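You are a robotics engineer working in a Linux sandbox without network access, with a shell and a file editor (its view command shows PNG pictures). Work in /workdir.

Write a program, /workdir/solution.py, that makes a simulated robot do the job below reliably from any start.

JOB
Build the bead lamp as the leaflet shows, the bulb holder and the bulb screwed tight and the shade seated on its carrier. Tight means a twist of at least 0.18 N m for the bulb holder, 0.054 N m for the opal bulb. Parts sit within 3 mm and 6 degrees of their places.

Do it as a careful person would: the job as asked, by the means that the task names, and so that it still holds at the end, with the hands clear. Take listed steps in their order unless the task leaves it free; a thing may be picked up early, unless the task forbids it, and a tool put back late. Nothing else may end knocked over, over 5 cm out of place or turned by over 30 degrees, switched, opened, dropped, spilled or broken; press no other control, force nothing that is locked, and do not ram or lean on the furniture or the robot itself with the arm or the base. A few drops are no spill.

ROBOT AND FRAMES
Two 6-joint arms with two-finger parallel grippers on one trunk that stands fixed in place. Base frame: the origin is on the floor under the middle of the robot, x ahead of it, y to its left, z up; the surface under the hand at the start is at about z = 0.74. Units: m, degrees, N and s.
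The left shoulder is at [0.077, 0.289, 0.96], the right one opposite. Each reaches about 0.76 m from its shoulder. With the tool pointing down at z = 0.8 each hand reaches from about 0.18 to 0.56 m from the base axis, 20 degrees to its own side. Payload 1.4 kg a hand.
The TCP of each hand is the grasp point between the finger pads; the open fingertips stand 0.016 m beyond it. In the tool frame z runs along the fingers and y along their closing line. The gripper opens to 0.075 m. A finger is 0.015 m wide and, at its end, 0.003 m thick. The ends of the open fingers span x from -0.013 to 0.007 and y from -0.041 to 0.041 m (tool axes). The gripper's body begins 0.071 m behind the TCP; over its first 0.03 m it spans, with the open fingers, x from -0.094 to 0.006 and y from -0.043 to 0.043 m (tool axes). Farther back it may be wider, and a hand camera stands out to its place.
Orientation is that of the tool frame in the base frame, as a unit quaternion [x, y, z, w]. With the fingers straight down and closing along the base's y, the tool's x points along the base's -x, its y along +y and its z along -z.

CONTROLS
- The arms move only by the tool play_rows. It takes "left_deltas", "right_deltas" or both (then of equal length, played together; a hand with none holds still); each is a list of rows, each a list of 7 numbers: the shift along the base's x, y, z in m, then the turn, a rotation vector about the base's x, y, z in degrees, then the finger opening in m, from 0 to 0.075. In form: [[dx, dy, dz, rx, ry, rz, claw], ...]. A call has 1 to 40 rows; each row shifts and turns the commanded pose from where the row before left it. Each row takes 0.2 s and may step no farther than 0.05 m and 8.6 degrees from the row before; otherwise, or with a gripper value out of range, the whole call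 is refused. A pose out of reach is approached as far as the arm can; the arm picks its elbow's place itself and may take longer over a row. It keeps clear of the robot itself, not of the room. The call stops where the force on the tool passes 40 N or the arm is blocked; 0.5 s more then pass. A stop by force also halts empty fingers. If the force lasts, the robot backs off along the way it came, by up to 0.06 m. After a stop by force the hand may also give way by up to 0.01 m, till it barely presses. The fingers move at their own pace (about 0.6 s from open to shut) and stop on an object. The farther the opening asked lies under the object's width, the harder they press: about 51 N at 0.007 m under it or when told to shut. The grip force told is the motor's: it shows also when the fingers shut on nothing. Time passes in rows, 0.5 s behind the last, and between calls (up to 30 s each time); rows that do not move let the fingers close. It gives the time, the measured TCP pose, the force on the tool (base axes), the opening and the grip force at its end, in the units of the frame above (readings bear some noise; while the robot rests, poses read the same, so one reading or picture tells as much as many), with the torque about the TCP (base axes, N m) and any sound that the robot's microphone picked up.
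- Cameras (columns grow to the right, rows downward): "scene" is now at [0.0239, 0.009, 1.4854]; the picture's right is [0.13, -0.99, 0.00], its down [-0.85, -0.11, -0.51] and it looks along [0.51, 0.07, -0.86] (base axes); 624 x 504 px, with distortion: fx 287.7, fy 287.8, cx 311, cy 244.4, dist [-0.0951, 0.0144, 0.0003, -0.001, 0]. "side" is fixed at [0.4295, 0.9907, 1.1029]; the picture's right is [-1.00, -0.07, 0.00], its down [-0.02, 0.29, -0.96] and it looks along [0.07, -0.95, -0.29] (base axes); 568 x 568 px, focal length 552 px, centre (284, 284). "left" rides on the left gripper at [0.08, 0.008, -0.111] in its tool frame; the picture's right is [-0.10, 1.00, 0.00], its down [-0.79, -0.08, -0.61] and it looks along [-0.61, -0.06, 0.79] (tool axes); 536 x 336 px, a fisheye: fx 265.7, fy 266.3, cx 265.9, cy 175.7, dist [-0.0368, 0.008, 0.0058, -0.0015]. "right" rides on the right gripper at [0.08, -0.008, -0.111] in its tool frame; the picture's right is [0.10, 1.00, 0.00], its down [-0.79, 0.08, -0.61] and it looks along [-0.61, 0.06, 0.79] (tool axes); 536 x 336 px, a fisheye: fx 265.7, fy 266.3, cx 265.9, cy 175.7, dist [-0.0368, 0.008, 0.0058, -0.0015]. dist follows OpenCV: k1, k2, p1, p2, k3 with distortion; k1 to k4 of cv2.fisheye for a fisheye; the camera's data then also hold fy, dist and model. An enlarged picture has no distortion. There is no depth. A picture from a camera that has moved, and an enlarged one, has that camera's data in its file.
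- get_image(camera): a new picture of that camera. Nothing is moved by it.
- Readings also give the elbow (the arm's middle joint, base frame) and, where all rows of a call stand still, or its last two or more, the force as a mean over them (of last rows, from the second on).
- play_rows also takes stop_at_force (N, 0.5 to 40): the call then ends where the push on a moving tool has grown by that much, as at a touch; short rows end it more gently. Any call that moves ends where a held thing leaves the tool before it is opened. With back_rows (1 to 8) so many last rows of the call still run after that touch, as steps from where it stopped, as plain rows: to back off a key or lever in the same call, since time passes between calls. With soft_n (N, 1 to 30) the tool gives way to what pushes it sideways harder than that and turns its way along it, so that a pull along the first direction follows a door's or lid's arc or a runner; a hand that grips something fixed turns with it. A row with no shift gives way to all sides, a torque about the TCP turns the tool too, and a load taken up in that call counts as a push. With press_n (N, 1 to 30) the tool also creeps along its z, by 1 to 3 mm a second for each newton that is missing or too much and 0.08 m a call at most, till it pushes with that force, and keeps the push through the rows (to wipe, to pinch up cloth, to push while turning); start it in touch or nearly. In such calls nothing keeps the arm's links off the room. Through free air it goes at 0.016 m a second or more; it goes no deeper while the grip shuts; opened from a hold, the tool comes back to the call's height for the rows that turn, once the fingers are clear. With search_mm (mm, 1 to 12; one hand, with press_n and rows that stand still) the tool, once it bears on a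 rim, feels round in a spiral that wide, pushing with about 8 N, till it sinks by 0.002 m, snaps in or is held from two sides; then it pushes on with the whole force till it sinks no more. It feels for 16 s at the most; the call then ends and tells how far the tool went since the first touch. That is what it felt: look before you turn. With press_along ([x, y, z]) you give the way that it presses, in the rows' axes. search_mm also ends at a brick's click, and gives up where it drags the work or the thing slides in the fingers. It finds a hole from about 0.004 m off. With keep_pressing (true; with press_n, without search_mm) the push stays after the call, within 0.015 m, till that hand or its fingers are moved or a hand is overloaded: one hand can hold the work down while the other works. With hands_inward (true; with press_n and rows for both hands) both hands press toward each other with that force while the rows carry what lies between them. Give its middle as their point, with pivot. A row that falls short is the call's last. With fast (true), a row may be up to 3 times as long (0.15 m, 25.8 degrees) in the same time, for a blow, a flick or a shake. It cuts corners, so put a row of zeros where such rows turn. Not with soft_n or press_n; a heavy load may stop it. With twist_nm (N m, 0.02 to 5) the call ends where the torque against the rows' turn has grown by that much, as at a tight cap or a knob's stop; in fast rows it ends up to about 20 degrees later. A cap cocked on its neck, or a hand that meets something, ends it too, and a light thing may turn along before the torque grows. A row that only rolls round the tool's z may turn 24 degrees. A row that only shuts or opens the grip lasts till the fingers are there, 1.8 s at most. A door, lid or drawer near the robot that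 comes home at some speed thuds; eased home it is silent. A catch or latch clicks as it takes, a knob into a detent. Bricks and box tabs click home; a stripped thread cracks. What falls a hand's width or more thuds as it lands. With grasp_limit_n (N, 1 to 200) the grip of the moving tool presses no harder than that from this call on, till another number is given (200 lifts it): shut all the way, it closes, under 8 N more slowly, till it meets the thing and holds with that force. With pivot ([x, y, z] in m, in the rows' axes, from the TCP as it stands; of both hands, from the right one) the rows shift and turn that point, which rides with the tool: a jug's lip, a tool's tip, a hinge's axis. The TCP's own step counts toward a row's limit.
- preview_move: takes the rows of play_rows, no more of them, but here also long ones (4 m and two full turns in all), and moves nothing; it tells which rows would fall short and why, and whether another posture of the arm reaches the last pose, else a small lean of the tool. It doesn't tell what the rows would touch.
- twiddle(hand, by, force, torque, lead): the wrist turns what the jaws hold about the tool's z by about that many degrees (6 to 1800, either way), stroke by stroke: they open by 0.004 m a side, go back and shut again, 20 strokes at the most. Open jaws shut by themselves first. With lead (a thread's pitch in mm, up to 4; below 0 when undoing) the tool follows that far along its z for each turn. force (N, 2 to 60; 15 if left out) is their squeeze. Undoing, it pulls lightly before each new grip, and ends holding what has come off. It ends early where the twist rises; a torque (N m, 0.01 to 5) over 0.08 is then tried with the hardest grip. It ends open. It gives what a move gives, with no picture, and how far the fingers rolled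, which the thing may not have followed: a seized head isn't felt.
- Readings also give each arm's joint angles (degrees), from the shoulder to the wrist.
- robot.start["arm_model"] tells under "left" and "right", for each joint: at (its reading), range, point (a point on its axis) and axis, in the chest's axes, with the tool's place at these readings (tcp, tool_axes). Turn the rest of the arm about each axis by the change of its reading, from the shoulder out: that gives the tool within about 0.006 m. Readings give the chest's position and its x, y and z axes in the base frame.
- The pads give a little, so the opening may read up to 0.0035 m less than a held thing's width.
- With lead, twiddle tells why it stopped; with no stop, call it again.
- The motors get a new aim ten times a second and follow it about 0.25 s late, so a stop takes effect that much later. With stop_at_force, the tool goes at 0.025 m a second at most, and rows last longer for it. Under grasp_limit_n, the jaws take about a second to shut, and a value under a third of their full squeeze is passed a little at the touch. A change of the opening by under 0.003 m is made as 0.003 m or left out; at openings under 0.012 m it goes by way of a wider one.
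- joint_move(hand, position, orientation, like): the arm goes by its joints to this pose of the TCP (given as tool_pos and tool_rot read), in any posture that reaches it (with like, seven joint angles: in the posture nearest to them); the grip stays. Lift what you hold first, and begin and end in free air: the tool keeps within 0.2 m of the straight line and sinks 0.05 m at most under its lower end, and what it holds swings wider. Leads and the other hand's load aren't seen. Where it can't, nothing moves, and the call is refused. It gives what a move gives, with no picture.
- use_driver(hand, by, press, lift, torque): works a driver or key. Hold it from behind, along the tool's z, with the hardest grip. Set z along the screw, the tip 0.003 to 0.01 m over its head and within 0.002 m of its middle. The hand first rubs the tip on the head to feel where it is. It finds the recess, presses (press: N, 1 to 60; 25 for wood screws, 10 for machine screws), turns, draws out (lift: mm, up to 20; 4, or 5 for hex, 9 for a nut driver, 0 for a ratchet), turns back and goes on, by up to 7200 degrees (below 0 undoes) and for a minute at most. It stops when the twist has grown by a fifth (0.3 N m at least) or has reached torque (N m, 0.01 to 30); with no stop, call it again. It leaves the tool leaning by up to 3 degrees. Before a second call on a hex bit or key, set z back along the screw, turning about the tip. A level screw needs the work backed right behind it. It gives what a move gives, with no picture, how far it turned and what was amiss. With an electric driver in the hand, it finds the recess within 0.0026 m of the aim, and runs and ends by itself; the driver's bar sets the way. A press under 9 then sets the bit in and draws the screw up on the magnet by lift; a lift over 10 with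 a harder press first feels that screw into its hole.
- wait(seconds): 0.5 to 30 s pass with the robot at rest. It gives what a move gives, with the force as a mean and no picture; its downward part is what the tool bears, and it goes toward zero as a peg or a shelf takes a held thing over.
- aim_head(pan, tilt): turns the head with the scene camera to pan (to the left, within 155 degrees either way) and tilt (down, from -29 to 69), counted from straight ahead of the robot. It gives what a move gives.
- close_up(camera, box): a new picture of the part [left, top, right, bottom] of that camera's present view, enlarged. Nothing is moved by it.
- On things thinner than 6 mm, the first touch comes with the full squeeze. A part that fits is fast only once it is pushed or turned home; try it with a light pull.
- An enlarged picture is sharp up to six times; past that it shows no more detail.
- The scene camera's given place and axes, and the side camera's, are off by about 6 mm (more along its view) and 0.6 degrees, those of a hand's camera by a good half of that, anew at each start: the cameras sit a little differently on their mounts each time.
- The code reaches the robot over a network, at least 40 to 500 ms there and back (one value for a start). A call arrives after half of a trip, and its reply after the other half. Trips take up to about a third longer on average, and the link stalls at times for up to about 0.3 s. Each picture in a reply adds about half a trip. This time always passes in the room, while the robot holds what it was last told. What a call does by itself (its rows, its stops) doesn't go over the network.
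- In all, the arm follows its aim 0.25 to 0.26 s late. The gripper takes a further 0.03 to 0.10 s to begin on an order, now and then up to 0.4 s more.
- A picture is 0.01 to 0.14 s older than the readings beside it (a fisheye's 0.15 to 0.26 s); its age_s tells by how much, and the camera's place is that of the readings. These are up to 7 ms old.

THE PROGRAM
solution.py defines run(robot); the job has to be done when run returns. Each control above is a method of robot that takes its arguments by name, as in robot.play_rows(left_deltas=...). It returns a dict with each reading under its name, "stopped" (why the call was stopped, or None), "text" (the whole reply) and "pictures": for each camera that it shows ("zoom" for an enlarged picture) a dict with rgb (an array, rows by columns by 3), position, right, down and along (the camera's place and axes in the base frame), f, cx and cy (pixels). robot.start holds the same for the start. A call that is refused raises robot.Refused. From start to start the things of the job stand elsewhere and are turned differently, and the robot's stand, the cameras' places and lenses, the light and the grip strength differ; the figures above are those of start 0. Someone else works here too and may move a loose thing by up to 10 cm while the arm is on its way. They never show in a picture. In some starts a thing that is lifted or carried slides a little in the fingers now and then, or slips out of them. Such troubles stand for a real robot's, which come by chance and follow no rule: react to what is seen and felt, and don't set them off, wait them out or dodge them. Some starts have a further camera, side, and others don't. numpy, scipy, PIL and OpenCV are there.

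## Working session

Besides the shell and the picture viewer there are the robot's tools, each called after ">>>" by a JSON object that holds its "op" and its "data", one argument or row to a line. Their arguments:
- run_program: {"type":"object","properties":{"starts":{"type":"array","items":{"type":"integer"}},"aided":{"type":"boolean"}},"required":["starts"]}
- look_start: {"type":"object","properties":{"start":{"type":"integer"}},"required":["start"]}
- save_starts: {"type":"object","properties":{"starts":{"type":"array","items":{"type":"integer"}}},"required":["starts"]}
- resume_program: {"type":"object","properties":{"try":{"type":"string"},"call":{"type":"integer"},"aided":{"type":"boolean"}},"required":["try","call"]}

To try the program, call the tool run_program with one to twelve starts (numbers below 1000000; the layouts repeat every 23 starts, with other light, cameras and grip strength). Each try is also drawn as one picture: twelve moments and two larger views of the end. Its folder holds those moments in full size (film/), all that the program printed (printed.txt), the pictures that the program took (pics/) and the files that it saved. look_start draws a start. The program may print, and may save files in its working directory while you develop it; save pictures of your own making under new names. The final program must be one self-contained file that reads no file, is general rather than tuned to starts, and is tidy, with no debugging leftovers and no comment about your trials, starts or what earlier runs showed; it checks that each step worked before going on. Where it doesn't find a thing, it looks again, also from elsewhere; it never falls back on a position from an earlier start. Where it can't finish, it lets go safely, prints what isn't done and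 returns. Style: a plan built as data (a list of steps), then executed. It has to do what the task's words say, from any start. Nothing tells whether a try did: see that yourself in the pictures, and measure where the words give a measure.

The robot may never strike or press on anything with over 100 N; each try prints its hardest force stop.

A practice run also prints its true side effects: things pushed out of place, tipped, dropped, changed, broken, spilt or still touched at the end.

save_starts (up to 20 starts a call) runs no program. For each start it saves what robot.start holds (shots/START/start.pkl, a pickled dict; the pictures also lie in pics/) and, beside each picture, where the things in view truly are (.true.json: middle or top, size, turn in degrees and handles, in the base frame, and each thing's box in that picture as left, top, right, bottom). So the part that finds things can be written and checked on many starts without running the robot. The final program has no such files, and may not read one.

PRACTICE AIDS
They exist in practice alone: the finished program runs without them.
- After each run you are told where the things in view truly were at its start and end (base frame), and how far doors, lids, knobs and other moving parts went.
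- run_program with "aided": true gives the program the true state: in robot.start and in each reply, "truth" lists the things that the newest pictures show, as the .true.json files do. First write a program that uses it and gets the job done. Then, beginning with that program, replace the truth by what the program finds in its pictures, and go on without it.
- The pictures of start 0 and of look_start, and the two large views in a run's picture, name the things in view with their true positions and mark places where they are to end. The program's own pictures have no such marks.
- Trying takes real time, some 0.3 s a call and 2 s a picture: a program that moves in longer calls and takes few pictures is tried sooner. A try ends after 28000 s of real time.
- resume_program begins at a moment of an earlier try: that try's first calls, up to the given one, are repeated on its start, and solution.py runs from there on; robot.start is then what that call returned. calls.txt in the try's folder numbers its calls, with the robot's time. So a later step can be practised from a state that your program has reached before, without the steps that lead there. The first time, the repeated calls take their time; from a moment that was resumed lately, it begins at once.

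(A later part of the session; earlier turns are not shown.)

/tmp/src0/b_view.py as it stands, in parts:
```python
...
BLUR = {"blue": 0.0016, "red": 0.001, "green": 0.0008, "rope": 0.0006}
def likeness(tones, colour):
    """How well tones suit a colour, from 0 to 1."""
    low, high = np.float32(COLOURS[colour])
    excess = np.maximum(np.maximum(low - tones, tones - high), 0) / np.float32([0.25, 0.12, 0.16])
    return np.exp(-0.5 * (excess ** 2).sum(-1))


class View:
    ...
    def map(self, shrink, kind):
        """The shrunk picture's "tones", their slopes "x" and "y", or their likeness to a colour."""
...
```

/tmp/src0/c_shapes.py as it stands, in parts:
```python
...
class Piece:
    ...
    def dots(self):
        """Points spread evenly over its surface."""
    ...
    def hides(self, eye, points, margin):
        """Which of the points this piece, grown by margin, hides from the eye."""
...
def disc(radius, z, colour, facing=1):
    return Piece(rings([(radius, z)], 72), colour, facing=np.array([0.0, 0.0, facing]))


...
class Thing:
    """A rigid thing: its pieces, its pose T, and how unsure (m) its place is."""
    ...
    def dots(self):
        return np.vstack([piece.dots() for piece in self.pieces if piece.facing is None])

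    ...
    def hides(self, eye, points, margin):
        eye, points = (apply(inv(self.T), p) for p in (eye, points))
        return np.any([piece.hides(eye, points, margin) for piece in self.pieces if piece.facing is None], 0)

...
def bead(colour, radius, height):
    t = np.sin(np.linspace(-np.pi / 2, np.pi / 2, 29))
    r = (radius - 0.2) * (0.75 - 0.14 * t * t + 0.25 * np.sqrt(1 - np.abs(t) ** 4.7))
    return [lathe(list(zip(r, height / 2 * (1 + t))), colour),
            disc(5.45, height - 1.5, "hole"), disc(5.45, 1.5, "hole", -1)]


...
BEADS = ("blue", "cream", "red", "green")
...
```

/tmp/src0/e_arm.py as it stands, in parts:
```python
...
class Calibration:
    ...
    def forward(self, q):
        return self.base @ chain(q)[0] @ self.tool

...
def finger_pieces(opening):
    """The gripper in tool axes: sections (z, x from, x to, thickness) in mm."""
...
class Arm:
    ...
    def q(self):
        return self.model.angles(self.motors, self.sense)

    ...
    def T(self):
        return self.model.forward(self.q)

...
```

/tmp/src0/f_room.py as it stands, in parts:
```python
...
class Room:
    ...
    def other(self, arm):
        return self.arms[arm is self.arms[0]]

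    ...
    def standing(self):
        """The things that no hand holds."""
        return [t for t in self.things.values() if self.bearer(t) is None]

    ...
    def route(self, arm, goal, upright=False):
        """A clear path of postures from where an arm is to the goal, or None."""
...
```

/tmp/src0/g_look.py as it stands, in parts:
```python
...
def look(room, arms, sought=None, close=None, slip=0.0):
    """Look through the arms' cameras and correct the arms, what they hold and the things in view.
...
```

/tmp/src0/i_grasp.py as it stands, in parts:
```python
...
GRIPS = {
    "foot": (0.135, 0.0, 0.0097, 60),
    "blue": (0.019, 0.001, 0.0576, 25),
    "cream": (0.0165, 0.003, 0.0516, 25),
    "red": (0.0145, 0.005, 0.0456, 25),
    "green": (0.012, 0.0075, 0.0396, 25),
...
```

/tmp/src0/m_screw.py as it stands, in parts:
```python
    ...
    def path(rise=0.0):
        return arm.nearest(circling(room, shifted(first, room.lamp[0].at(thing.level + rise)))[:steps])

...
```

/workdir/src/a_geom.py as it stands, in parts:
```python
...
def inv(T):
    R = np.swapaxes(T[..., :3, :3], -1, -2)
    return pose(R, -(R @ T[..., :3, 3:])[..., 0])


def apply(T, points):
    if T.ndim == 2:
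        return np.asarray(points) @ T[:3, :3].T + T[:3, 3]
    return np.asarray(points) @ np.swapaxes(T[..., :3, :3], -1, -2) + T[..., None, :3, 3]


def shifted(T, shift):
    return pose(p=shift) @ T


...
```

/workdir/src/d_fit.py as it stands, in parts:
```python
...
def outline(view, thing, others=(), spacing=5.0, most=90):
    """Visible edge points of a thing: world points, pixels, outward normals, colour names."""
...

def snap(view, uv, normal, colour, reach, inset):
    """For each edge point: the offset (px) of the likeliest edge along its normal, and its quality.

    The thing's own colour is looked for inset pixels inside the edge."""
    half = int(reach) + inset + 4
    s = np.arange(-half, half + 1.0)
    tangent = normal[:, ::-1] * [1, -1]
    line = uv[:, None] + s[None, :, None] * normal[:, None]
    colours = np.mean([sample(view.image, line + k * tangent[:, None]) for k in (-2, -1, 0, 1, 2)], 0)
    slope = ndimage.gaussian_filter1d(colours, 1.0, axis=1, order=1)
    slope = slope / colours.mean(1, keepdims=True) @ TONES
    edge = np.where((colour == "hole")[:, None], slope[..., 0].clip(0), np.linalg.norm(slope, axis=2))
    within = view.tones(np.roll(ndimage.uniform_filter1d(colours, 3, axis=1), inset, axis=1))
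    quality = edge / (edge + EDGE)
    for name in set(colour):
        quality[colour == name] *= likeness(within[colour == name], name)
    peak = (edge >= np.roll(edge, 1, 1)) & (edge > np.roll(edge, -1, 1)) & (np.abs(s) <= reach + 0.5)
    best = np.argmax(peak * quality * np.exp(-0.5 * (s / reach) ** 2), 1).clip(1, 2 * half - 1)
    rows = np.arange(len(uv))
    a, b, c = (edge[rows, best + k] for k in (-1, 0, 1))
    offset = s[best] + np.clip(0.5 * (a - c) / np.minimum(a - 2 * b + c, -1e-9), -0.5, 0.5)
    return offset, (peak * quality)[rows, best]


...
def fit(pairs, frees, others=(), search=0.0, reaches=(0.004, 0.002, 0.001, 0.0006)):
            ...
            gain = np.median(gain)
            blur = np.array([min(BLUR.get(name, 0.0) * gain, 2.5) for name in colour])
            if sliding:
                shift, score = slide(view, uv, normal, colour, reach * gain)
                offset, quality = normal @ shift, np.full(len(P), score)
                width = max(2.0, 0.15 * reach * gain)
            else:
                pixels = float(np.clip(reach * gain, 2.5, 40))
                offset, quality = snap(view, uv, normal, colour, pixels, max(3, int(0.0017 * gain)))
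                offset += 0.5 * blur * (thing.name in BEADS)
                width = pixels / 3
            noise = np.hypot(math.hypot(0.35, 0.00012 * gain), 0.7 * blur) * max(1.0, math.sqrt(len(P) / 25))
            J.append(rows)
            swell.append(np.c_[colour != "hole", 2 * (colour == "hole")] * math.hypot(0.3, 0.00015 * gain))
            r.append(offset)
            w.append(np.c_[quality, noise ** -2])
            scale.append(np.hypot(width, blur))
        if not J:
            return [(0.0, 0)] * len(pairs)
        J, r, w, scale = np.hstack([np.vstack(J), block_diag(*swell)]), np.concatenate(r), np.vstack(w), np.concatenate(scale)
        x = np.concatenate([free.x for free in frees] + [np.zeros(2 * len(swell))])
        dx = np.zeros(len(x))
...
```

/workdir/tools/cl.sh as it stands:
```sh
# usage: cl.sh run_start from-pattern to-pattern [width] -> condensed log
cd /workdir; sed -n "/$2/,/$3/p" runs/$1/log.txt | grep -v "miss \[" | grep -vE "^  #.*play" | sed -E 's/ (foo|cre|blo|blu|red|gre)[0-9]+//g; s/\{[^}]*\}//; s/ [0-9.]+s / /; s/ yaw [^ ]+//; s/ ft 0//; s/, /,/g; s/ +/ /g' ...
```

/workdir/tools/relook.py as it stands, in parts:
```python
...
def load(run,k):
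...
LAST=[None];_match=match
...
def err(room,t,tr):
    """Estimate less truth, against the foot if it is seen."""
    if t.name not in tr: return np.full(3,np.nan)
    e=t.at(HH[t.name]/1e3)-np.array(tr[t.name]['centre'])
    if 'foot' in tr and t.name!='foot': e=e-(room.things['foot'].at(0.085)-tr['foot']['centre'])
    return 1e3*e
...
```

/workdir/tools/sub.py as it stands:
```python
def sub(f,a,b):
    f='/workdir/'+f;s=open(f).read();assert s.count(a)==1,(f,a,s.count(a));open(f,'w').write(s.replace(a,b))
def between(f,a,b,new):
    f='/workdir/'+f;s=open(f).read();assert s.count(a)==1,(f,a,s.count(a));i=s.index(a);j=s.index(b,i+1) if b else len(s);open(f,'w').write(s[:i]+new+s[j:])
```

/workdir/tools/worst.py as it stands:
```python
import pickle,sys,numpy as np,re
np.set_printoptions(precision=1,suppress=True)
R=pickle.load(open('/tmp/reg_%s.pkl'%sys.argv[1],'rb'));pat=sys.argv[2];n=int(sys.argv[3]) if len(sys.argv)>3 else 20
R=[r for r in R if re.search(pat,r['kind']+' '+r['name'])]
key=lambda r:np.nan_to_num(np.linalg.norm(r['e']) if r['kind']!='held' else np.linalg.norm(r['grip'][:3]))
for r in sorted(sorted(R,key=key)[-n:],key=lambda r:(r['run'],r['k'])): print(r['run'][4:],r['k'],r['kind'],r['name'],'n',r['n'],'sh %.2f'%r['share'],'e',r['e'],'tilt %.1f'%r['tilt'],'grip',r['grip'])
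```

View /workdir/view/a.png

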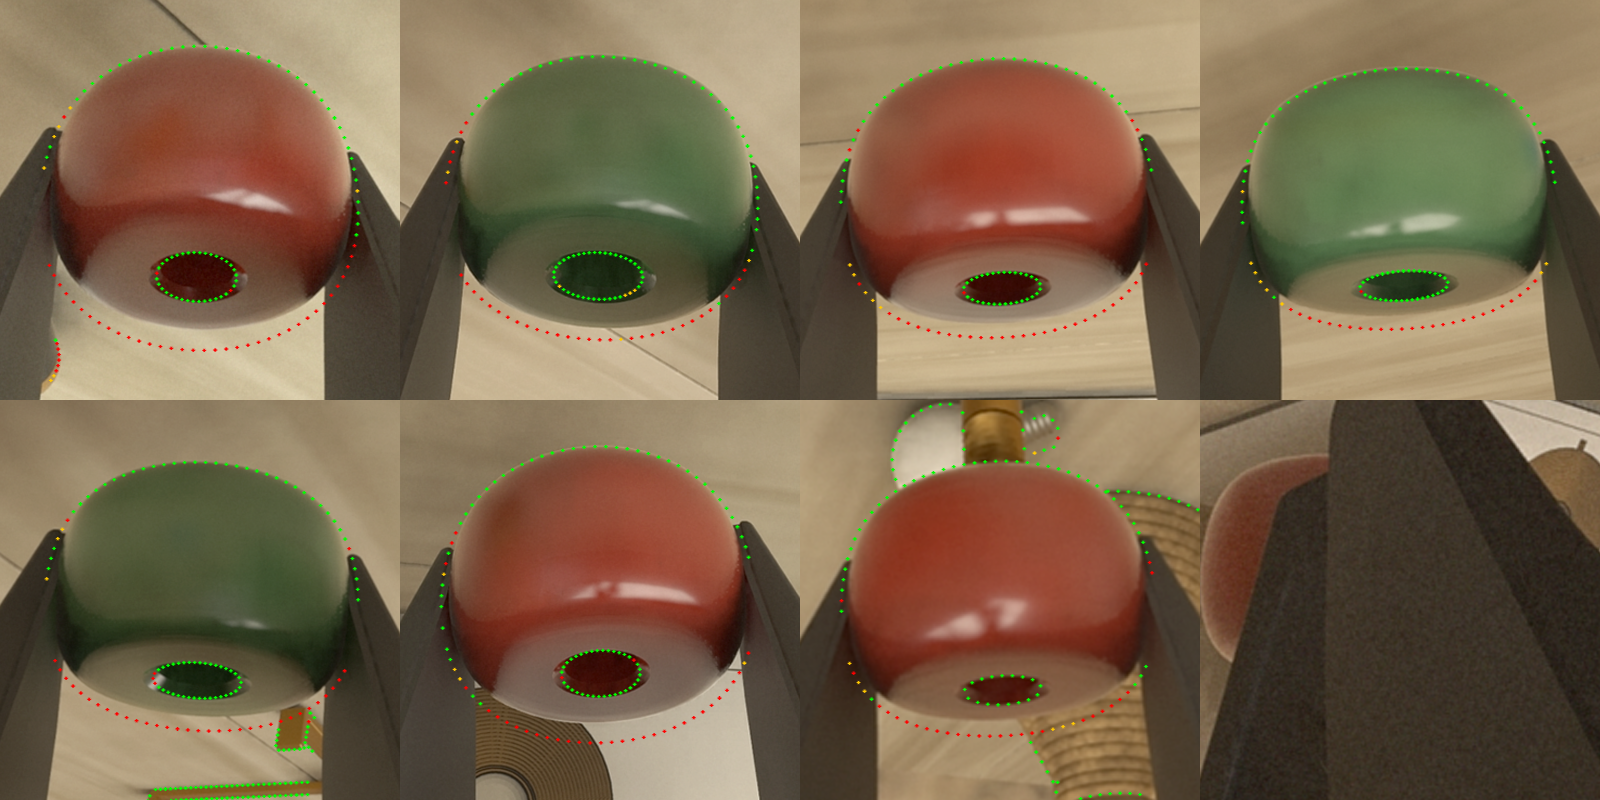

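```bash
cd /workdir; cat > /tmp/e2.py <<'E'
import sys;sys.path.insert(0,'tools')
from sub import *
sub('src/d_fit.py','def snap(view, uv, normal, colour, reach, inset):','def snap(view, uv, normal, colour, reach, inset, gloss=0.0):')
sub('src/d_fit.py','''is looked for inset pixels inside the edge."""''','''is looked for inset pixels inside the edge. With gloss it may mirror other colours."""''')
sub('src/d_fit.py','*= likeness(within[colour == name], name)','*= likeness(within[colour == name], name).clip(gloss * (name in BLUR))')
sub('src/d_fit.py','''                offset, quality = snap(view, uv, normal, colour, pixels, max(3, int(0.0017 * gain)))
''','''                gloss = 0.7 if thing.name in BEADS and view.f / gain < 0.18 else 0.0
                offset, quality = snap(view, uv, normal, colour, pixels, max(3, int(0.0017 * gain)), gloss)
''')
E
python3 /tmp/e2.py; rm -f view/a.png; python3 tools/relook.py 026_start1:24 026_start25:55 026_start36:29,70 026_start4:42 026_start44:24 026_start36:40;  ONLY='held (blue|cream|red|green)' python3 tools/regress.py b 026;python3 tools/worst.py b held 12
```

```text
026_start1 24 red 0.93 grip [ 1.7  1.4 -3.1 -0.3 -0.5  0.1] err [-1.8 -2.   2.1] tilt 0.5/1 0.6s
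026_start25 55 gre 0.81 grip [ 3.4 -0.7 -6.2  0.3 -0.8 -0.1] err [-4.4 -3.8  4. ] tilt 0.3/0 0.4s
026_start36 29 red 0.66 grip [ 2.8 -0.3 -5.2  0.1 -3.2 -0. ] err [-8.3  1.9  4.1] tilt 2.7/1 0.4s
026_start36 70 gre 0.74 grip [ 4.4  1.2 -8.7 -0.5 -3.4  0.3] err [-7.3  5.3  4.1] tilt 3.0/1 0.3s
026_start4 42 gre 0.69 grip [ 5.5 -0.2 -9.7  0.2 -3.4 -0. ] err [-7.  -7.   4.9] tilt 2.3/1 0.3s
026_start44 24 red 0.92 grip [ 2.  -0.9 -2.7  0.3 -0.2 -0.1] err [-2.2 -0.9  1.6] tilt 0.6/1 0.3s
026_start36 40 red 0.78 grip [ 0.  -0.  -0.  -0.   0.1  0.1] err [-3.1  5.1  4.7] tilt 0.2/5 1.1s
held  blue  n 35 share 66/68/87 xy 8.2/11.9/15.1 z +2.1 2.4/4.1/4.9 tilt 0.8/2.2/5.8 grip 3.4/7.2/11.2 cpu 0.4
start10 30 held red n 1 sh 0.95 e [-5.6  0.   3.8] tilt 0.5 grip [ 2.1  1.  -4.3 -0.8 -2.2  0.2]
start10 38 held green n 1 sh 0.82 e [-10.3   6.7   4.1] tilt 0.0 grip [ 4.3 -0.3 -6.4  0.3 -0.1 -0.3]
start25 55 held green n 1 sh 0.81 e [-8.3 -0.8  4. ] tilt 0.3 grip [ 3.4 -0.7 -6.2  0.3 -0.8 -0.1]
start3 24 held red n 1 sh 0.88 e [-5.  -3.4  2. ] tilt 0.5 grip [ 3.5 -0.9 -4.5  0.1  0.5 -0.1]
start3 34 held green n 1 sh 0.93 e [-8.3  2.1  3.4] tilt 0.9 grip [ 1.7  0.6 -4.1 -0.2 -2.9  0. ]
start30 24 held red n 1 sh 0.84 e [0.2 3.1 2.7] tilt 0.4 grip [ 2.9 -0.4 -4.3 -0.1  0.3  0.1]
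start30 34 held green n 1 sh 0.92 e [-1.1  2.5  2.6] tilt 0.9 grip [ 2.7 -0.6 -4.9  0.2 -1.2 -0.1]
start36 29 held red n 1 sh 0.66 e [-7.5  5.5  4.1] tilt 1.7 grip [ 2.8 -0.3 -5.2  0.1 -3.2 -0. ]
start36 70 held green n 1 sh 0.74 e [-7.2  9.4  4.2] tilt 2.0 grip [ 4.4  1.2 -8.7 -0.5 -3.4  0.3]
start4 32 held red n 1 sh 0.78 e [-11.9   1.1   3.3] tilt 2.0 grip [ 3.6  1.2 -6.2 -0.2 -4.   0.1]
start4 42 held green n 1 sh 0.69 e [-11.2 -10.1   4.9] tilt 1.3 grip [ 5.5 -0.2 -9.7  0.2 -3.4 -0. ]
start44 32 held green n 1 sh 0.96 e [-9.6 -2.3  3.3] tilt 1.7 grip [ 2.6  2.2 -4.4 -0.4 -2.2  0.2]
```

View /workdir/view/a.png

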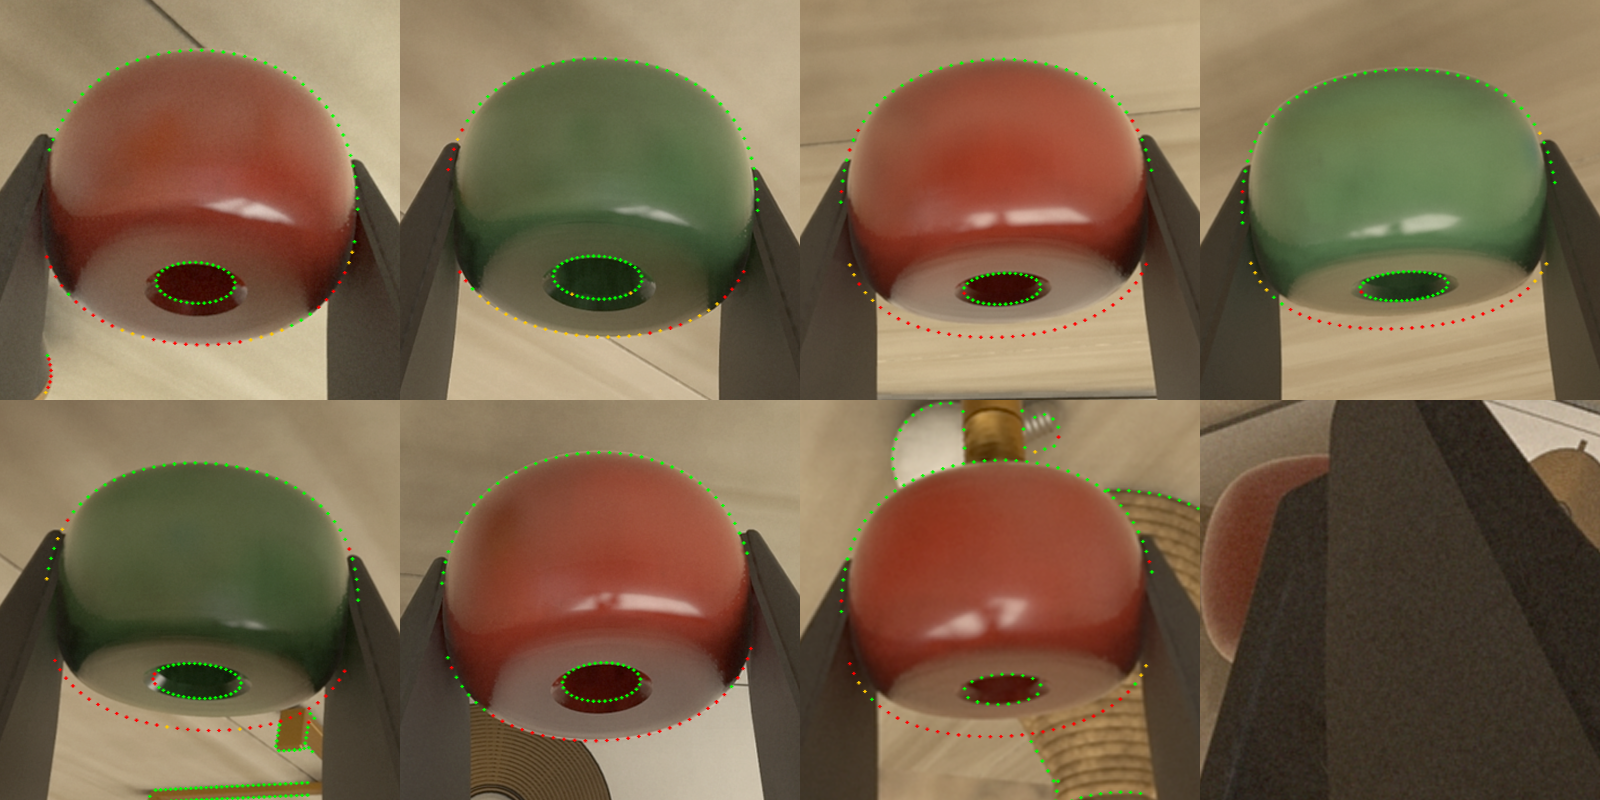

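```bash
cd /workdir; cat > /tmp/e3.py <<'E'
import sys;sys.path.insert(0,'tools')
from sub import *
sub('src/c_shapes.py','disc(5.45, height - 1.5, "hole"), disc(5.45, 1.5, "hole", -1)]','disc(5.9, height - 0.4, "hole"), disc(5.9, 0.4, "hole", -1)]')
sub('src/d_fit.py','''np.c_[colour != "hole", 2 * (colour == "hole")] * math.hypot(0.3, 0.00015 * gain))''','''np.c_[colour != "hole", 4 * (colour == "hole")] * math.hypot(0.2, 0.00015 * gain))''')
E
python3 /tmp/e3.py; rm -f view/a.png; python3 tools/relook.py 026_start1:24 026_start25:55 026_start36:29,70 026_start4:42 026_start44:24 026_start10:38 026_start30:34;  ONLY='held (blue|cream|red|green)' python3 tools/regress.py b 026;python3 tools/worst.py b held 40
```

```text
026_start1 24 red 0.92 grip [ 1.7  1.4 -3.4 -0.2 -0.9  0.1] err [-1.6 -2.4  1.7] tilt 0.2/1 0.5s
026_start25 55 gre 0.90 grip [ 3.1 -0.6 -5.9  0.3 -1.8 -0.1] err [-4.3 -3.6  3.8] tilt 1.4/0 0.4s
026_start36 29 red 0.96 grip [ 2.2 -0.4 -2.2  0.2 -0.6 -0.1] err [-5.6  1.8  1.8] tilt 0.2/1 0.3s
026_start36 70 gre 0.97 grip [ 3.5  1.  -5.5 -0.4 -1.4  0.3] err [-4.9  3.6  2.1] tilt 1.2/1 0.3s
026_start4 42 gre 0.92 grip [ 4.6 -0.2 -6.4  0.2 -1.1 -0.1] err [-5.5 -4.3  2.5] tilt 0.1/1 0.3s
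026_start44 24 red 0.93 grip [ 1.9 -0.9 -2.8  0.3 -0.8 -0.1] err [-2.1 -1.1  2. ] tilt 0.1/1 0.3s
026_start10 38 gre 0.92 grip [ 3.7 -0.5 -5.3  0.5 -1.2 -0.3] err [-6.8  4.4  3.5] tilt 0.5/1 0.2s
026_start30 34 gre 0.89 grip [ 2.7 -0.6 -5.1  0.2 -1.6 -0.1] err [-4.7 -0.3  2.8] tilt 1.2/0 0.3s
held  blue  n 35 share 65/73/89 xy 7.3/10.1/12.3 z +1.3 1.3/3.4/4.4 tilt 0.8/3.9/6.7 grip 3.1/6.4/7.9 cpu 0.3
start1 3 held blue n 1 sh 0.95 e [-5.6  3.3  0.9] tilt 1.0 grip [ 0.4 -0.3 -1.2  0.1  1.2 -0. ]
start1 6 held blue n 1 sh 0.98 e [-5.8  3.3  0.1] tilt 1.4 grip [ 1.8 -0.5 -1.7  0.2  1.5 -0.1]
start1 16 held cream n 1 sh 0.80 e [-5.9  2.   0.8] tilt -0.6 grip [-0.   0.1 -0.6  0.  -1.6  0. ]
start1 24 held red n 1 sh 0.92 e [-4.5 -1.1  1.7] tilt -0.8 grip [ 1.7  1.4 -3.4 -0.2 -0.9  0.1]
start1 32 held green n 1 sh 0.83 e [-2.6 -1.4  3.2] tilt 6.7 grip [-0.5  0.3 -3.2 -0.1 -7.2 -0. ]
start10 11 held blue n 1 sh 0.99 e [-6.9  2.8  0.3] tilt 2.9 grip [-0.9 -0.5  0.2  0.1 -3.  -0. ]
start10 19 held cream n 1 sh 0.71 e [-7.4  5.   0.6] tilt 0.0 grip [ 0.3 -0.5  0.2  0.9 -0.9 -0.5]
start10 30 held red n 1 sh 0.80 e [-5.5 -0.2  4.4] tilt 0.5 grip [ 2.5  1.  -4.8 -1.1 -1.5  0.3]
start10 38 held green n 1 sh 0.92 e [-9.5  6.3  3.5] tilt -0.5 grip [ 3.7 -0.5 -5.3  0.5 -1.2 -0.3]
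start25 23 held blue n 1 sh 0.95 e [-7.9  3.3  0. ] tilt 0.4 grip [ 0.8  0.6 -0.5  0.1  0.5 -0.1]
start25 32 held cream n 1 sh 0.77 e [-8.   6.3  0.7] tilt 0.7 grip [ 1.2  0.2 -0.9  0.1  0.5 -0.1]
start25 41 held red n 1 sh 0.90 e [-2.5  5.6 -2.7] tilt 5.8 grip [ 2.7  0.4  2.5  0.   6.1 -0. ]
start25 55 held green n 1 sh 0.90 e [-8.2 -0.6  3.8] tilt 1.4 grip [ 3.1 -0.6 -5.9  0.3 -1.8 -0.1]
start3 8 held blue n 1 sh 0.85 e [-7.   1.2  0.4] tilt 0.4 grip [-0.2  0.1 -0.7 -0.1  0.7  0. ]
start3 16 held cream n 1 sh 0.76 e [-5.   2.3  1.2] tilt 1.7 grip [-1.1 -0.2  0.2  0.4 -3.4 -0.1]
start3 24 held red n 1 sh 0.95 e [-5.  -2.9  1.7] tilt -0.6 grip [ 3.  -0.9 -4.   0.  -0.6 -0. ]
start3 34 held green n 1 sh 0.75 e [-7.5  2.   2.6] tilt 3.9 grip [ 0.5  0.6 -3.  -0.2 -5.9  0.1]
start30 8 held blue n 1 sh 0.88 e [1.9 1.6 0.2] tilt -0.3 grip [ 0.4  0.7 -0.8 -0.4 -0.2  0.1]
start30 16 held cream n 1 sh 0.76 e [0.9 1.9 0.5] tilt -0.6 grip [-0.   1.4 -1.1 -0.4 -0.6  0.2]
start30 24 held red n 1 sh 0.95 e [0.5 3.1 2.5] tilt -0.7 grip [ 2.5 -0.4 -3.9 -0.  -0.8  0. ]
start30 34 held green n 1 sh 0.89 e [-1.3  2.5  2.8] tilt 1.2 grip [ 2.7 -0.6 -5.1  0.2 -1.6 -0.1]
start36 13 held blue n 1 sh 0.89 e [-1.7  6.4  0.5] tilt -0.2 grip [ 1.  -0.1 -1.2 -0.1 -0.4  0.1]
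start36 21 held cream n 1 sh 0.69 e [-2.7  1.7  0.9] tilt 0.8 grip [ 1.5 -0.5 -1.8  0.1  0.9 -0. ]
start36 29 held red n 1 sh 0.96 e [-4.9  5.5  1.8] tilt -0.8 grip [ 2.2 -0.4 -2.2  0.2 -0.6 -0.1]
start36 70 held green n 1 sh 0.97 e [-4.8  7.8  2.2] tilt 0.2 grip [ 3.5  1.  -5.5 -0.4 -1.4  0.3]
start4 13 held blue n 1 sh 0.94 e [-7.7 -2.5  0.9] tilt 0.5 grip [ 0.9 -0.2 -1.8 -0.3 -0.   0.1]
start4 24 held cream n 1 sh 0.65 e [-7.6  0.1  1.3] tilt 2.7 grip [-1.2 -0.5 -0.5  0.2 -5.2 -0.1]
start4 32 held red n 1 sh 0.97 e [-9.5  0.5  1.3] tilt -0.3 grip [ 3.5  1.1 -3.7 -0.1 -0.3  0.1]
start4 42 held green n 1 sh 0.92 e [-9.7 -7.5  2.5] tilt -0.9 grip [ 4.6 -0.2 -6.4  0.2 -1.1 -0.1]
start4 45 held green n 1 sh 0.95 e [-9.3 -3.1  2.2] tilt 1.8 grip [-1.5 -0.3  4.5 -0.  -2.6 -0. ]
start4 49 held green n 1 sh 0.73 e [-7.  -4.6  2.2] tilt 5.7 grip [ 0.7 -0.8 -2.9  0.2 -5.9 -0. ]
start44 8 held blue n 1 sh 0.96 e [-6.8 -3.3 -0.1] tilt 1.2 grip [-0.8 -0.5  0.1  0.9 -3.1 -0.2]
start44 16 held cream n 1 sh 0.83 e [-6.6 -2.5  0.5] tilt 3.8 grip [-1.4 -0.8  0.3 -0.1 -3.5  0. ]
start44 24 held red n 1 sh 0.93 e [-8.2 -4.7  2. ] tilt -0.9 grip [ 1.9 -0.9 -2.8  0.3 -0.8 -0.1]
start44 32 held green n 1 sh 0.89 e [-10.1  -2.1   3.8] tilt 1.6 grip [ 2.9  2.3 -5.  -0.4 -2.1  0.2]
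```

View /workdir/view/a.png

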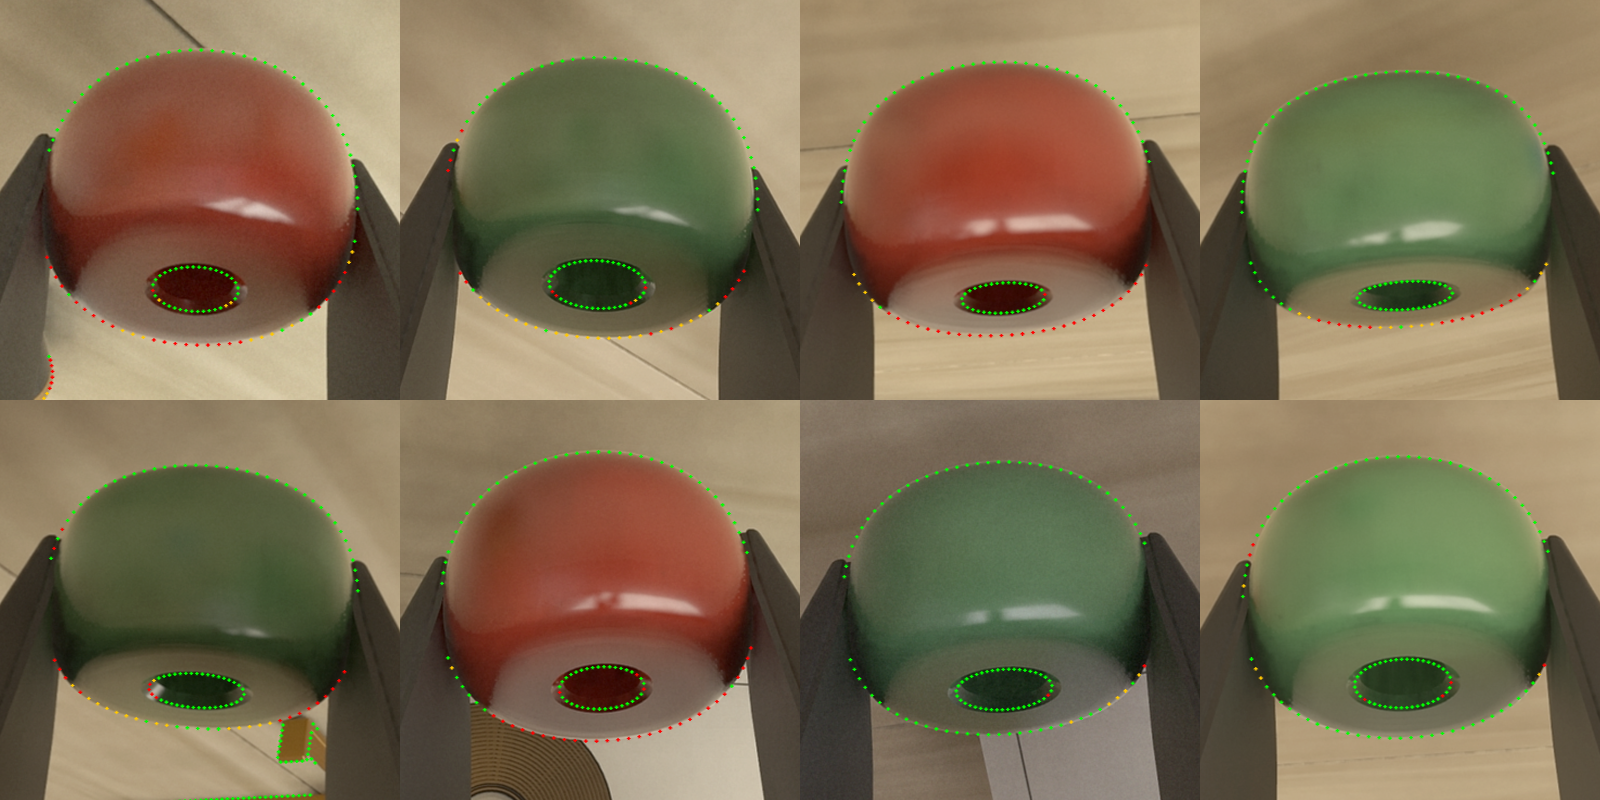

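```bash
cd /workdir; cat > /tmp/sw.py <<'E'
import sys;sys.path.insert(0,'/workdir/tools')
from relook import *
import relook as RL
from multiprocessing import Pool
def one(job):
    run,k=job
    room,arms,args,tr=load(run,k)
    if not args: return
    t=args[0]
    if not (arms[0].held is t and t.name in BEADS and len(arms)==2 and t.level>0.175): return
    RL.look(room,arms,*args);eyes,ev=RL.LAST[0]
    e=err(room,t,tr)
    # put the bead at its true place against the foot
    T0=t.T;t.T=shifted(t.T,-e/1e3);out=[]
    for eye in eyes:
        v=eye.views[-1];P,uv,nr,col=outline(v,t,ev)
        if len(P)<30: out.append(None);continue
        gain=v.f/np.linalg.norm(P.mean(0)-v.T[:3,3]);o,q=snap(v,uv,nr,col,0.0025*gain,max(3,int(0.0017*gain)),0.7)
        m=(col!='hole')&(q>0.3)
        loc=apply(inv(t.T),P);h=GRIPS[t.name][0];zz=np.abs(loc[:,2]-h)/h
        A=np.c_[nr[m],np.ones(m.sum())];x=np.linalg.lstsq(A,o[m],rcond=None)[0];res=(o-nr@x[:2])/gain*1e3
        out.append((zz[m],res[m]))
    return t.name,out,e
if __name__=='__main__':
    jobs=[(os.path.basename(d),int(f[-7:-4])) for d in sorted(glob.glob('/workdir/runs/026*')) for f in sorted(glob.glob(d+'/look*.pkl'))]
    with Pool(2) as P: R=[r for r in P.map(one,jobs,4) if r]
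    np.set_printoptions(precision=2)
    for n in BEADS:
        E=np.array([r[2] for r in R if r[0]==n]);print(n,len(E),'err med',np.median(E,0),'90',np.percentile(np.abs(E),90,0))
        for i in (0,1):
            z,r=(np.concatenate([x[1][i][j] for x in R if x[0]==n and x[1][i]]) for j in (0,1))
            print('  eye',i,[('%.2f'%np.median(r[(z>=a)&(z<b)]),int(((z>=a)&(z<b)).sum())) for a,b in zip([0,.2,.4,.6,.8,.9,.97],[.2,.4,.6,.8,.9,.97,1.1]) if ((z>=a)&(z<b)).any()])
E
time python3 /tmp/sw.py
```

```text
blue 16 err med [-0.38  0.37  0.31] 90 [1.   0.73 0.73]
  eye 0 [('0.18', 66), ('-0.27', 108), ('-0.41', 146), ('-0.34', 375), ('-0.22', 195), ('-0.31', 230), ('-0.30', 163)]
  eye 1 [('-0.09', 101), ('-0.19', 98), ('-0.26', 113), ('-0.32', 121), ('-0.39', 71), ('-0.42', 73), ('-0.39', 312)]
cream 16 err med [-0.06  0.07  0.1 ] 90 [0.93 0.71 0.8 ]
  eye 0 [('0.20', 39), ('0.22', 62), ('0.13', 131), ('0.01', 320), ('0.15', 187), ('0.19', 283), ('0.28', 162)]
  eye 1 [('0.14', 117), ('0.10', 114), ('0.08', 110), ('0.12', 122), ('0.08', 78), ('0.04', 71), ('-0.05', 320)]
red 24 err med [-0.41  0.41  0.68] 90 [2.24 3.62 2.77]
  eye 0 [('0.15', 35), ('0.14', 72), ('-0.15', 150), ('0.20', 435), ('0.28', 249), ('0.16', 451), ('-0.12', 259)]
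  eye 1 [('-0.03', 95), ('-0.07', 88), ('-0.00', 89), ('0.13', 102), ('0.19', 62), ('0.10', 89), ('-0.08', 291)]
green 20 err med [-0.49  0.28  0.28] 90 [1.37 1.23 1.13]
  eye 0 [('0.20', 10), ('0.10', 57), ('0.15', 138), ('0.47', 545), ('0.48', 219), ('0.31', 234), ('0.33', 36)]
  eye 1 [('-0.15', 74), ('-0.09', 81), ('0.07', 85), ('0.25', 103), ('0.53', 56), ('0.11', 62), ('-0.13', 235)]
real	0m59.487s
user	1m53.916s
sys	0m1.580s
```

```bash
cd /workdir; cat > /tmp/e4.py <<'E'
import sys;sys.path.insert(0,'tools')
from sub import *
sub('src/c_shapes.py','''    r = (radius - 0.2) * (0.75 - 0.14 * t * t + 0.25 * np.sqrt(1 - np.abs(t) ** 4.7))
''','''    taper = 0.14 * t * t + 0.25 * (1 - np.sqrt(1 - np.abs(t) ** 4.7))
    r = (radius - 0.12) * (1 - taper * (height / radius / 1.28) ** 2.5)
''')
sub('src/d_fit.py','''np.c_[colour != "hole", 4 * (colour == "hole")] * math.hypot(0.2, 0.00015 * gain))''','''np.c_[colour != "hole", 3 * (colour == "hole")] * math.hypot(0.2, 0.00025 * gain))''')
E
python3 /tmp/e4.py; ONLY='(held|over|table) (blue|cream|red|green)' python3 tools/regress.py b 026;python3 tools/worst.py b held 10; python3 tools/worst.py b 'over' 45 | grep -v "start36 [345]"
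```

```text
table blue  n 72 share  0/77/92 xy 6.1/8.1/75.2 z +0.0 0.0/0.5/0.6 tilt 0.0/0.0/0.0 grip 0.0/0.0/0.0 cpu 0.2
held  blue  n 35 share 65/74/88 xy 6.9/9.2/10.8 z +1.0 1.0/2.3/3.8 tilt 0.6/3.4/5.8 grip 2.2/4.8/6.3 cpu 0.3
over  blue  n179 share 63/74/89 xy 0.8/4.4/5.9 z +0.4 0.5/2.4/4.5 tilt 1.1/4.3/14.4 grip 0.9/3.8/10.4 cpu 1.3
start10 30 held red n 1 sh 0.82 e [-5.5  0.4  3.8] tilt 0.4 grip [ 2.1  1.  -4.1 -1.  -1.1  0.3]
start10 38 held green n 1 sh 0.89 e [-7.6  6.   2.5] tilt -0.1 grip [ 2.7 -0.6 -3.6  0.5 -0.3 -0.3]
start25 55 held green n 1 sh 0.86 e [-7.1  0.9  2.6] tilt 0.6 grip [ 2.  -0.4 -4.1  0.3 -1.1 -0.2]
start3 24 held red n 1 sh 0.94 e [-4.9 -2.4  1.5] tilt -0.2 grip [ 2.7 -0.9 -3.5  0.  -0.2 -0. ]
start30 24 held red n 1 sh 0.95 e [1.1 2.9 2.1] tilt -0.4 grip [ 2.2 -0.4 -3.3  0.  -0.5 -0. ]
start36 70 held green n 1 sh 0.97 e [-3.4  6.9  1.7] tilt -0.3 grip [ 2.8  0.9 -4.3 -0.4 -0.4  0.3]
start4 32 held red n 1 sh 0.97 e [-9.   0.4  1.1] tilt -0.0 grip [ 3.3  1.1 -3.3 -0.1  0.   0.1]
start4 42 held green n 1 sh 0.92 e [-8.9 -6.   1.8] tilt 0.1 grip [ 3.8 -0.1 -5.   0.2 -0.  -0.1]
start4 45 held green n 1 sh 0.95 e [-8.  -3.   1.7] tilt 0.8 grip [-2.1 -0.3  5.6 -0.  -1.6 -0. ]
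start44 32 held green n 1 sh 0.77 e [-8.3 -2.7  2.4] tilt 1.1 grip [ 1.7  2.2 -3.  -0.4 -1.5  0.1]
start1 8 over blue n 2 sh 0.83 e [-0.9  0.9  1.5] tilt -0.5 grip [ 1.1 -0.1  1.4  0.   3.4  0.1]
start1 9 over blue n 2 sh 0.75 e [-1.   1.6  1.6] tilt -2.8 grip [ 0.6 -0.1  1.1 -0.1  1.4  0.1]
start1 10 over blue n 2 sh 0.78 e [-0.8  1.6  1.6] tilt -2.5 grip [ 0.7 -0.1  1.1 -0.1  1.6  0.1]
start1 11 over blue n 2 sh 0.74 e [-0.7  2.5  1.7] tilt -4.0 grip [ 0.5 -0.2  1.2 -0.1  1.   0.1]
start1 12 over blue n 2 sh 0.84 e [-0.7  1.7  1.3] tilt -0.7 grip [ 1.  -0.1  1.5 -0.   3.7  0.1]
start25 28 over blue n 2 sh 0.82 e [-0.6 -0.4  1.6] tilt -0.6 grip [ 0.3 -0.7  0.7 -0.1  0.5  0.1]
start30 37 over green n 2 sh 0.86 e [-0.9  0.1  1.2] tilt -6.1 grip [ 0.2  0.   0.2  0.   2.1 -0. ]
start36 22 over cream n 2 sh 0.76 e [-1.  -0.4  1.1] tilt -1.9 grip [-0.9  0.   1.9  0.2 -0.7 -0.2]
start36 24 over cream n 2 sh 0.73 e [-0.9 -1.2  0.6] tilt 1.2 grip [ 0.2  0.  -0.3  0.1  1.2 -0.1]
start4 16 over blue n 2 sh 0.97 e [-0.9 -0.7  1.2] tilt -1.4 grip [-0.3 -0.3  0.2  0.2 -0.7 -0.1]
start4 17 over blue n 2 sh 0.96 e [-0.7 -0.4  1.3] tilt -1.2 grip [-0.7 -0.2  0.2  0.2 -1.5 -0.1]
start4 18 over blue n 2 sh 0.93 e [-1.3  0.2  1.1] tilt -1.2 grip [-0.7 -0.2  0.2  0.2 -1.5 -0.1]
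start4 20 over blue n 2 sh 0.85 e [-0.5  0.2  1.6] tilt 0.1 grip [-1.4 -0.3  0.3  0.  -3.1 -0. ]
start4 50 over green n 2 sh 0.93 e [-1.5 -1.4  0.3] tilt 5.7 grip [-2.8  0.1  2.6  0.1 -5.6 -0. ]
start4 51 over green n 2 sh 0.88 e [-1.3 -1.   0.4] tilt 5.8 grip [-0.9 -0.   0.1 -0.  -5.2  0. ]
start4 54 over green n 2 sh 0.81 e [-1.7 -0.6  1.4] tilt 1.0 grip [-0.3  0.1 -0.4  0.  -1.   0. ]
start4 55 over green n 2 sh 0.81 e [-2.2 -0.8  1.3] tilt 0.6 grip [-0.7  0.1 -0.1 -0.  -1.4  0. ]
start44 35 over green n 2 sh 0.84 e [-1.5  0.5  0.1] tilt -5.7 grip [ 0.2 -0.1  0.3  0.2  0.9 -0. ]
```

```bash
cd /workdir; cat > /tmp/e5.py <<'E'
import sys;sys.path.insert(0,'tools')
from sub import *
between('src/j_plan.py','''    hiding = [Thing("hand", finger_pieces(other.opening)''','''def crowding''','''    hiding = [Thing("hand", finger_pieces(other.opening), other.model.forward(postures[0]))]
    hiding += [thing for thing in room.standing() if thing not in room.lamp]
    lower = apply(loads[0], other.held.dots[other.held.dots[:, 2] < other.held.middle[2]]) if len(loads) else point[None]
    best = np.argsort(cost)[:min(60, np.isfinite(cost).sum())]
    for i in best:
        eye, front = (T[i] @ arm.mount)[:3, 3], point - 0.02 * rays[i] - [[0, 0, 0], [0, 0, 0.02]]
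        blocked = any(thing.hides(eye, front, 0.002).any() for thing in hiding)
        cost[i] += np.inf if blocked else 4 * hiding[0].hides(eye, lower, 0.002).mean()
    for i in best[np.argsort(cost[best])][:2]:
        if np.isfinite(cost[i]) and room.route(arm, q[i]) is not None:
            return q[i]
    return None


''')
E
python3 /tmp/e5.py; sh tools/cl.sh 026_start10 "STEP holder" "TROUBLE" 220 | head -40
```

```text
STEP holder True t=715 dt=312 real=825 cpu=106
SAVED bulb 493
>> take right bulb 
look83 r [0.3,0.2,-0.6,0.0,-0.1,-0.1] sha98 bul97 car53 | hol off [-0.3,-0.1] lev 164.3 tilt 0.0 ERR [-0.3,0.3,2.1] tilt 0
look84 r [0.1,-0.2,0.3,0.0,-0.1,-0.0] bul100 sha94 | hol off [-0.0,-0.0] lev 164.3 tilt 0.0 ERR [-0.0,-0.0,2.3] tilt 0
look85 r [-0.1,0.2,-0.1,0.0,0.0,0.0] bul93 sha97 grip [4.3,-0.7,10.8,0.9,-0.8,0.2] 
>> call_watcher right 
look86 r [-1.8,-0.3,-0.1,-0.1,0.1,0.2] l [0.4,0.3,0.9,-0.1,0.1,0.0] sha98 bul75 car91 hol73 grip [-1.1,3.5,2.0,0.4,1.2,-6.2] | bul off [7.5,3.7] lev 231.4 tilt 4.2 ERR [7.0,-5.2,-3.7] tilt 43
look87 r [0.2,0.2,-0.1,-0.1,-0.1,0.0] l [-0.0,-0.0,-0.2,0.0,0.0,-0.0] sha93 bul78 car89 hol60 grip [0.5,-0.6,-0.0,2.0,1.0,-0.5] | bul off [-3.8,-0.8] lev 216.9 tilt 1.0 ERR [6.2,-5.0,-3.8] tilt 45
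>> enter 
>> align 
look88 r [-0.1,-0.1,0.2,-0.1,-0.1,0.0] l [0.1,0.0,-0.2,0.0,0.0,-0.0] sha95 bul79 car89 hol55 grip [-4.9,9.1,-4.7,-3.6,-7.8,-10.9] | bul off [9.7,-0.1] lev 210.0 tilt 13.8 ERR [8.8,-5.0,-2.9] tilt 44
look89 r [0.7,0.3,-0.1,-0.0,-0.3,0.0] l [-0.0,-0.0,-0.1,-0.0,0.0,-0.0] sha89 bul80 hol50 car89 grip [0.1,-0.0,-0.0,1.3,0.2,-0.6] | bul off [-0.4,0.4] lev 207.0 tilt 0.3 ERR [8.6,-4.7,-4.9] tilt 56
look90 r [0.1,-0.1,0.4,-0.0,-0.1,0.0] l [0.1,0.0,-0.1,0.0,0.0,-0.0] sha84 bul86 hol43 car91 grip [0.2,2.0,0.0,0.4,0.4,-3.0] | bul off [1.8,1.6] lev 193.1 tilt 3.1 ERR [8.5,-4.7,-4.8] tilt 55
>> seen_on_lamp bulb
look91 r [0.4,0.2,-0.2,-0.1,-0.1,-0.0] l [0.0,-0.0,-0.1,0.0,0.0,-0.0] sha89 bul27 hol51 car95 | bul off [-0.4,-0.0] lev 196.1 tilt 0.0 ERR [-352.2,-48.0,213.2] tilt 70
TROUBLE t=788 the bulb doesn't show on the lamp @ screw>thread
```

```bash
cd /workdir; rm -f view/a.png; python3 tools/relook.py 026_start10:84,85,86,87,88
```

```text
026_start10 84 bul 1.00 moved [ 0.1  2.2 -0.1  0.   0.1  2.7] err [-0.4  1.5  1. ] tilt 70.1/70 0.2s
026_start10 85 bul 0.94 grip [ 6.9  2.2 14.2 -0.1  5.4 -3.8] err [4.7 3.2 6.9] tilt 64.7/29 0.3s
026_start10 86 bul 0.74 grip [-0.2  3.4  2.1  0.6  2.3 -6.1] err [ 6.8 -4.9 -3.4] tilt 3.9/43 3.1s
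026_start10 87 bul 0.78 grip [ 0.6 -0.7 -0.1  2.1  1.1 -0.5] err [ 6.2 -5.1 -3.5] tilt 1.1/45 3.1s
026_start10 88 bul 0.78 grip [ 0.2  0.7  0.2  0.7  0.8 -1.6] err [ 5.9 -4.8 -2.6] tilt 0.8/44 3.2s
```

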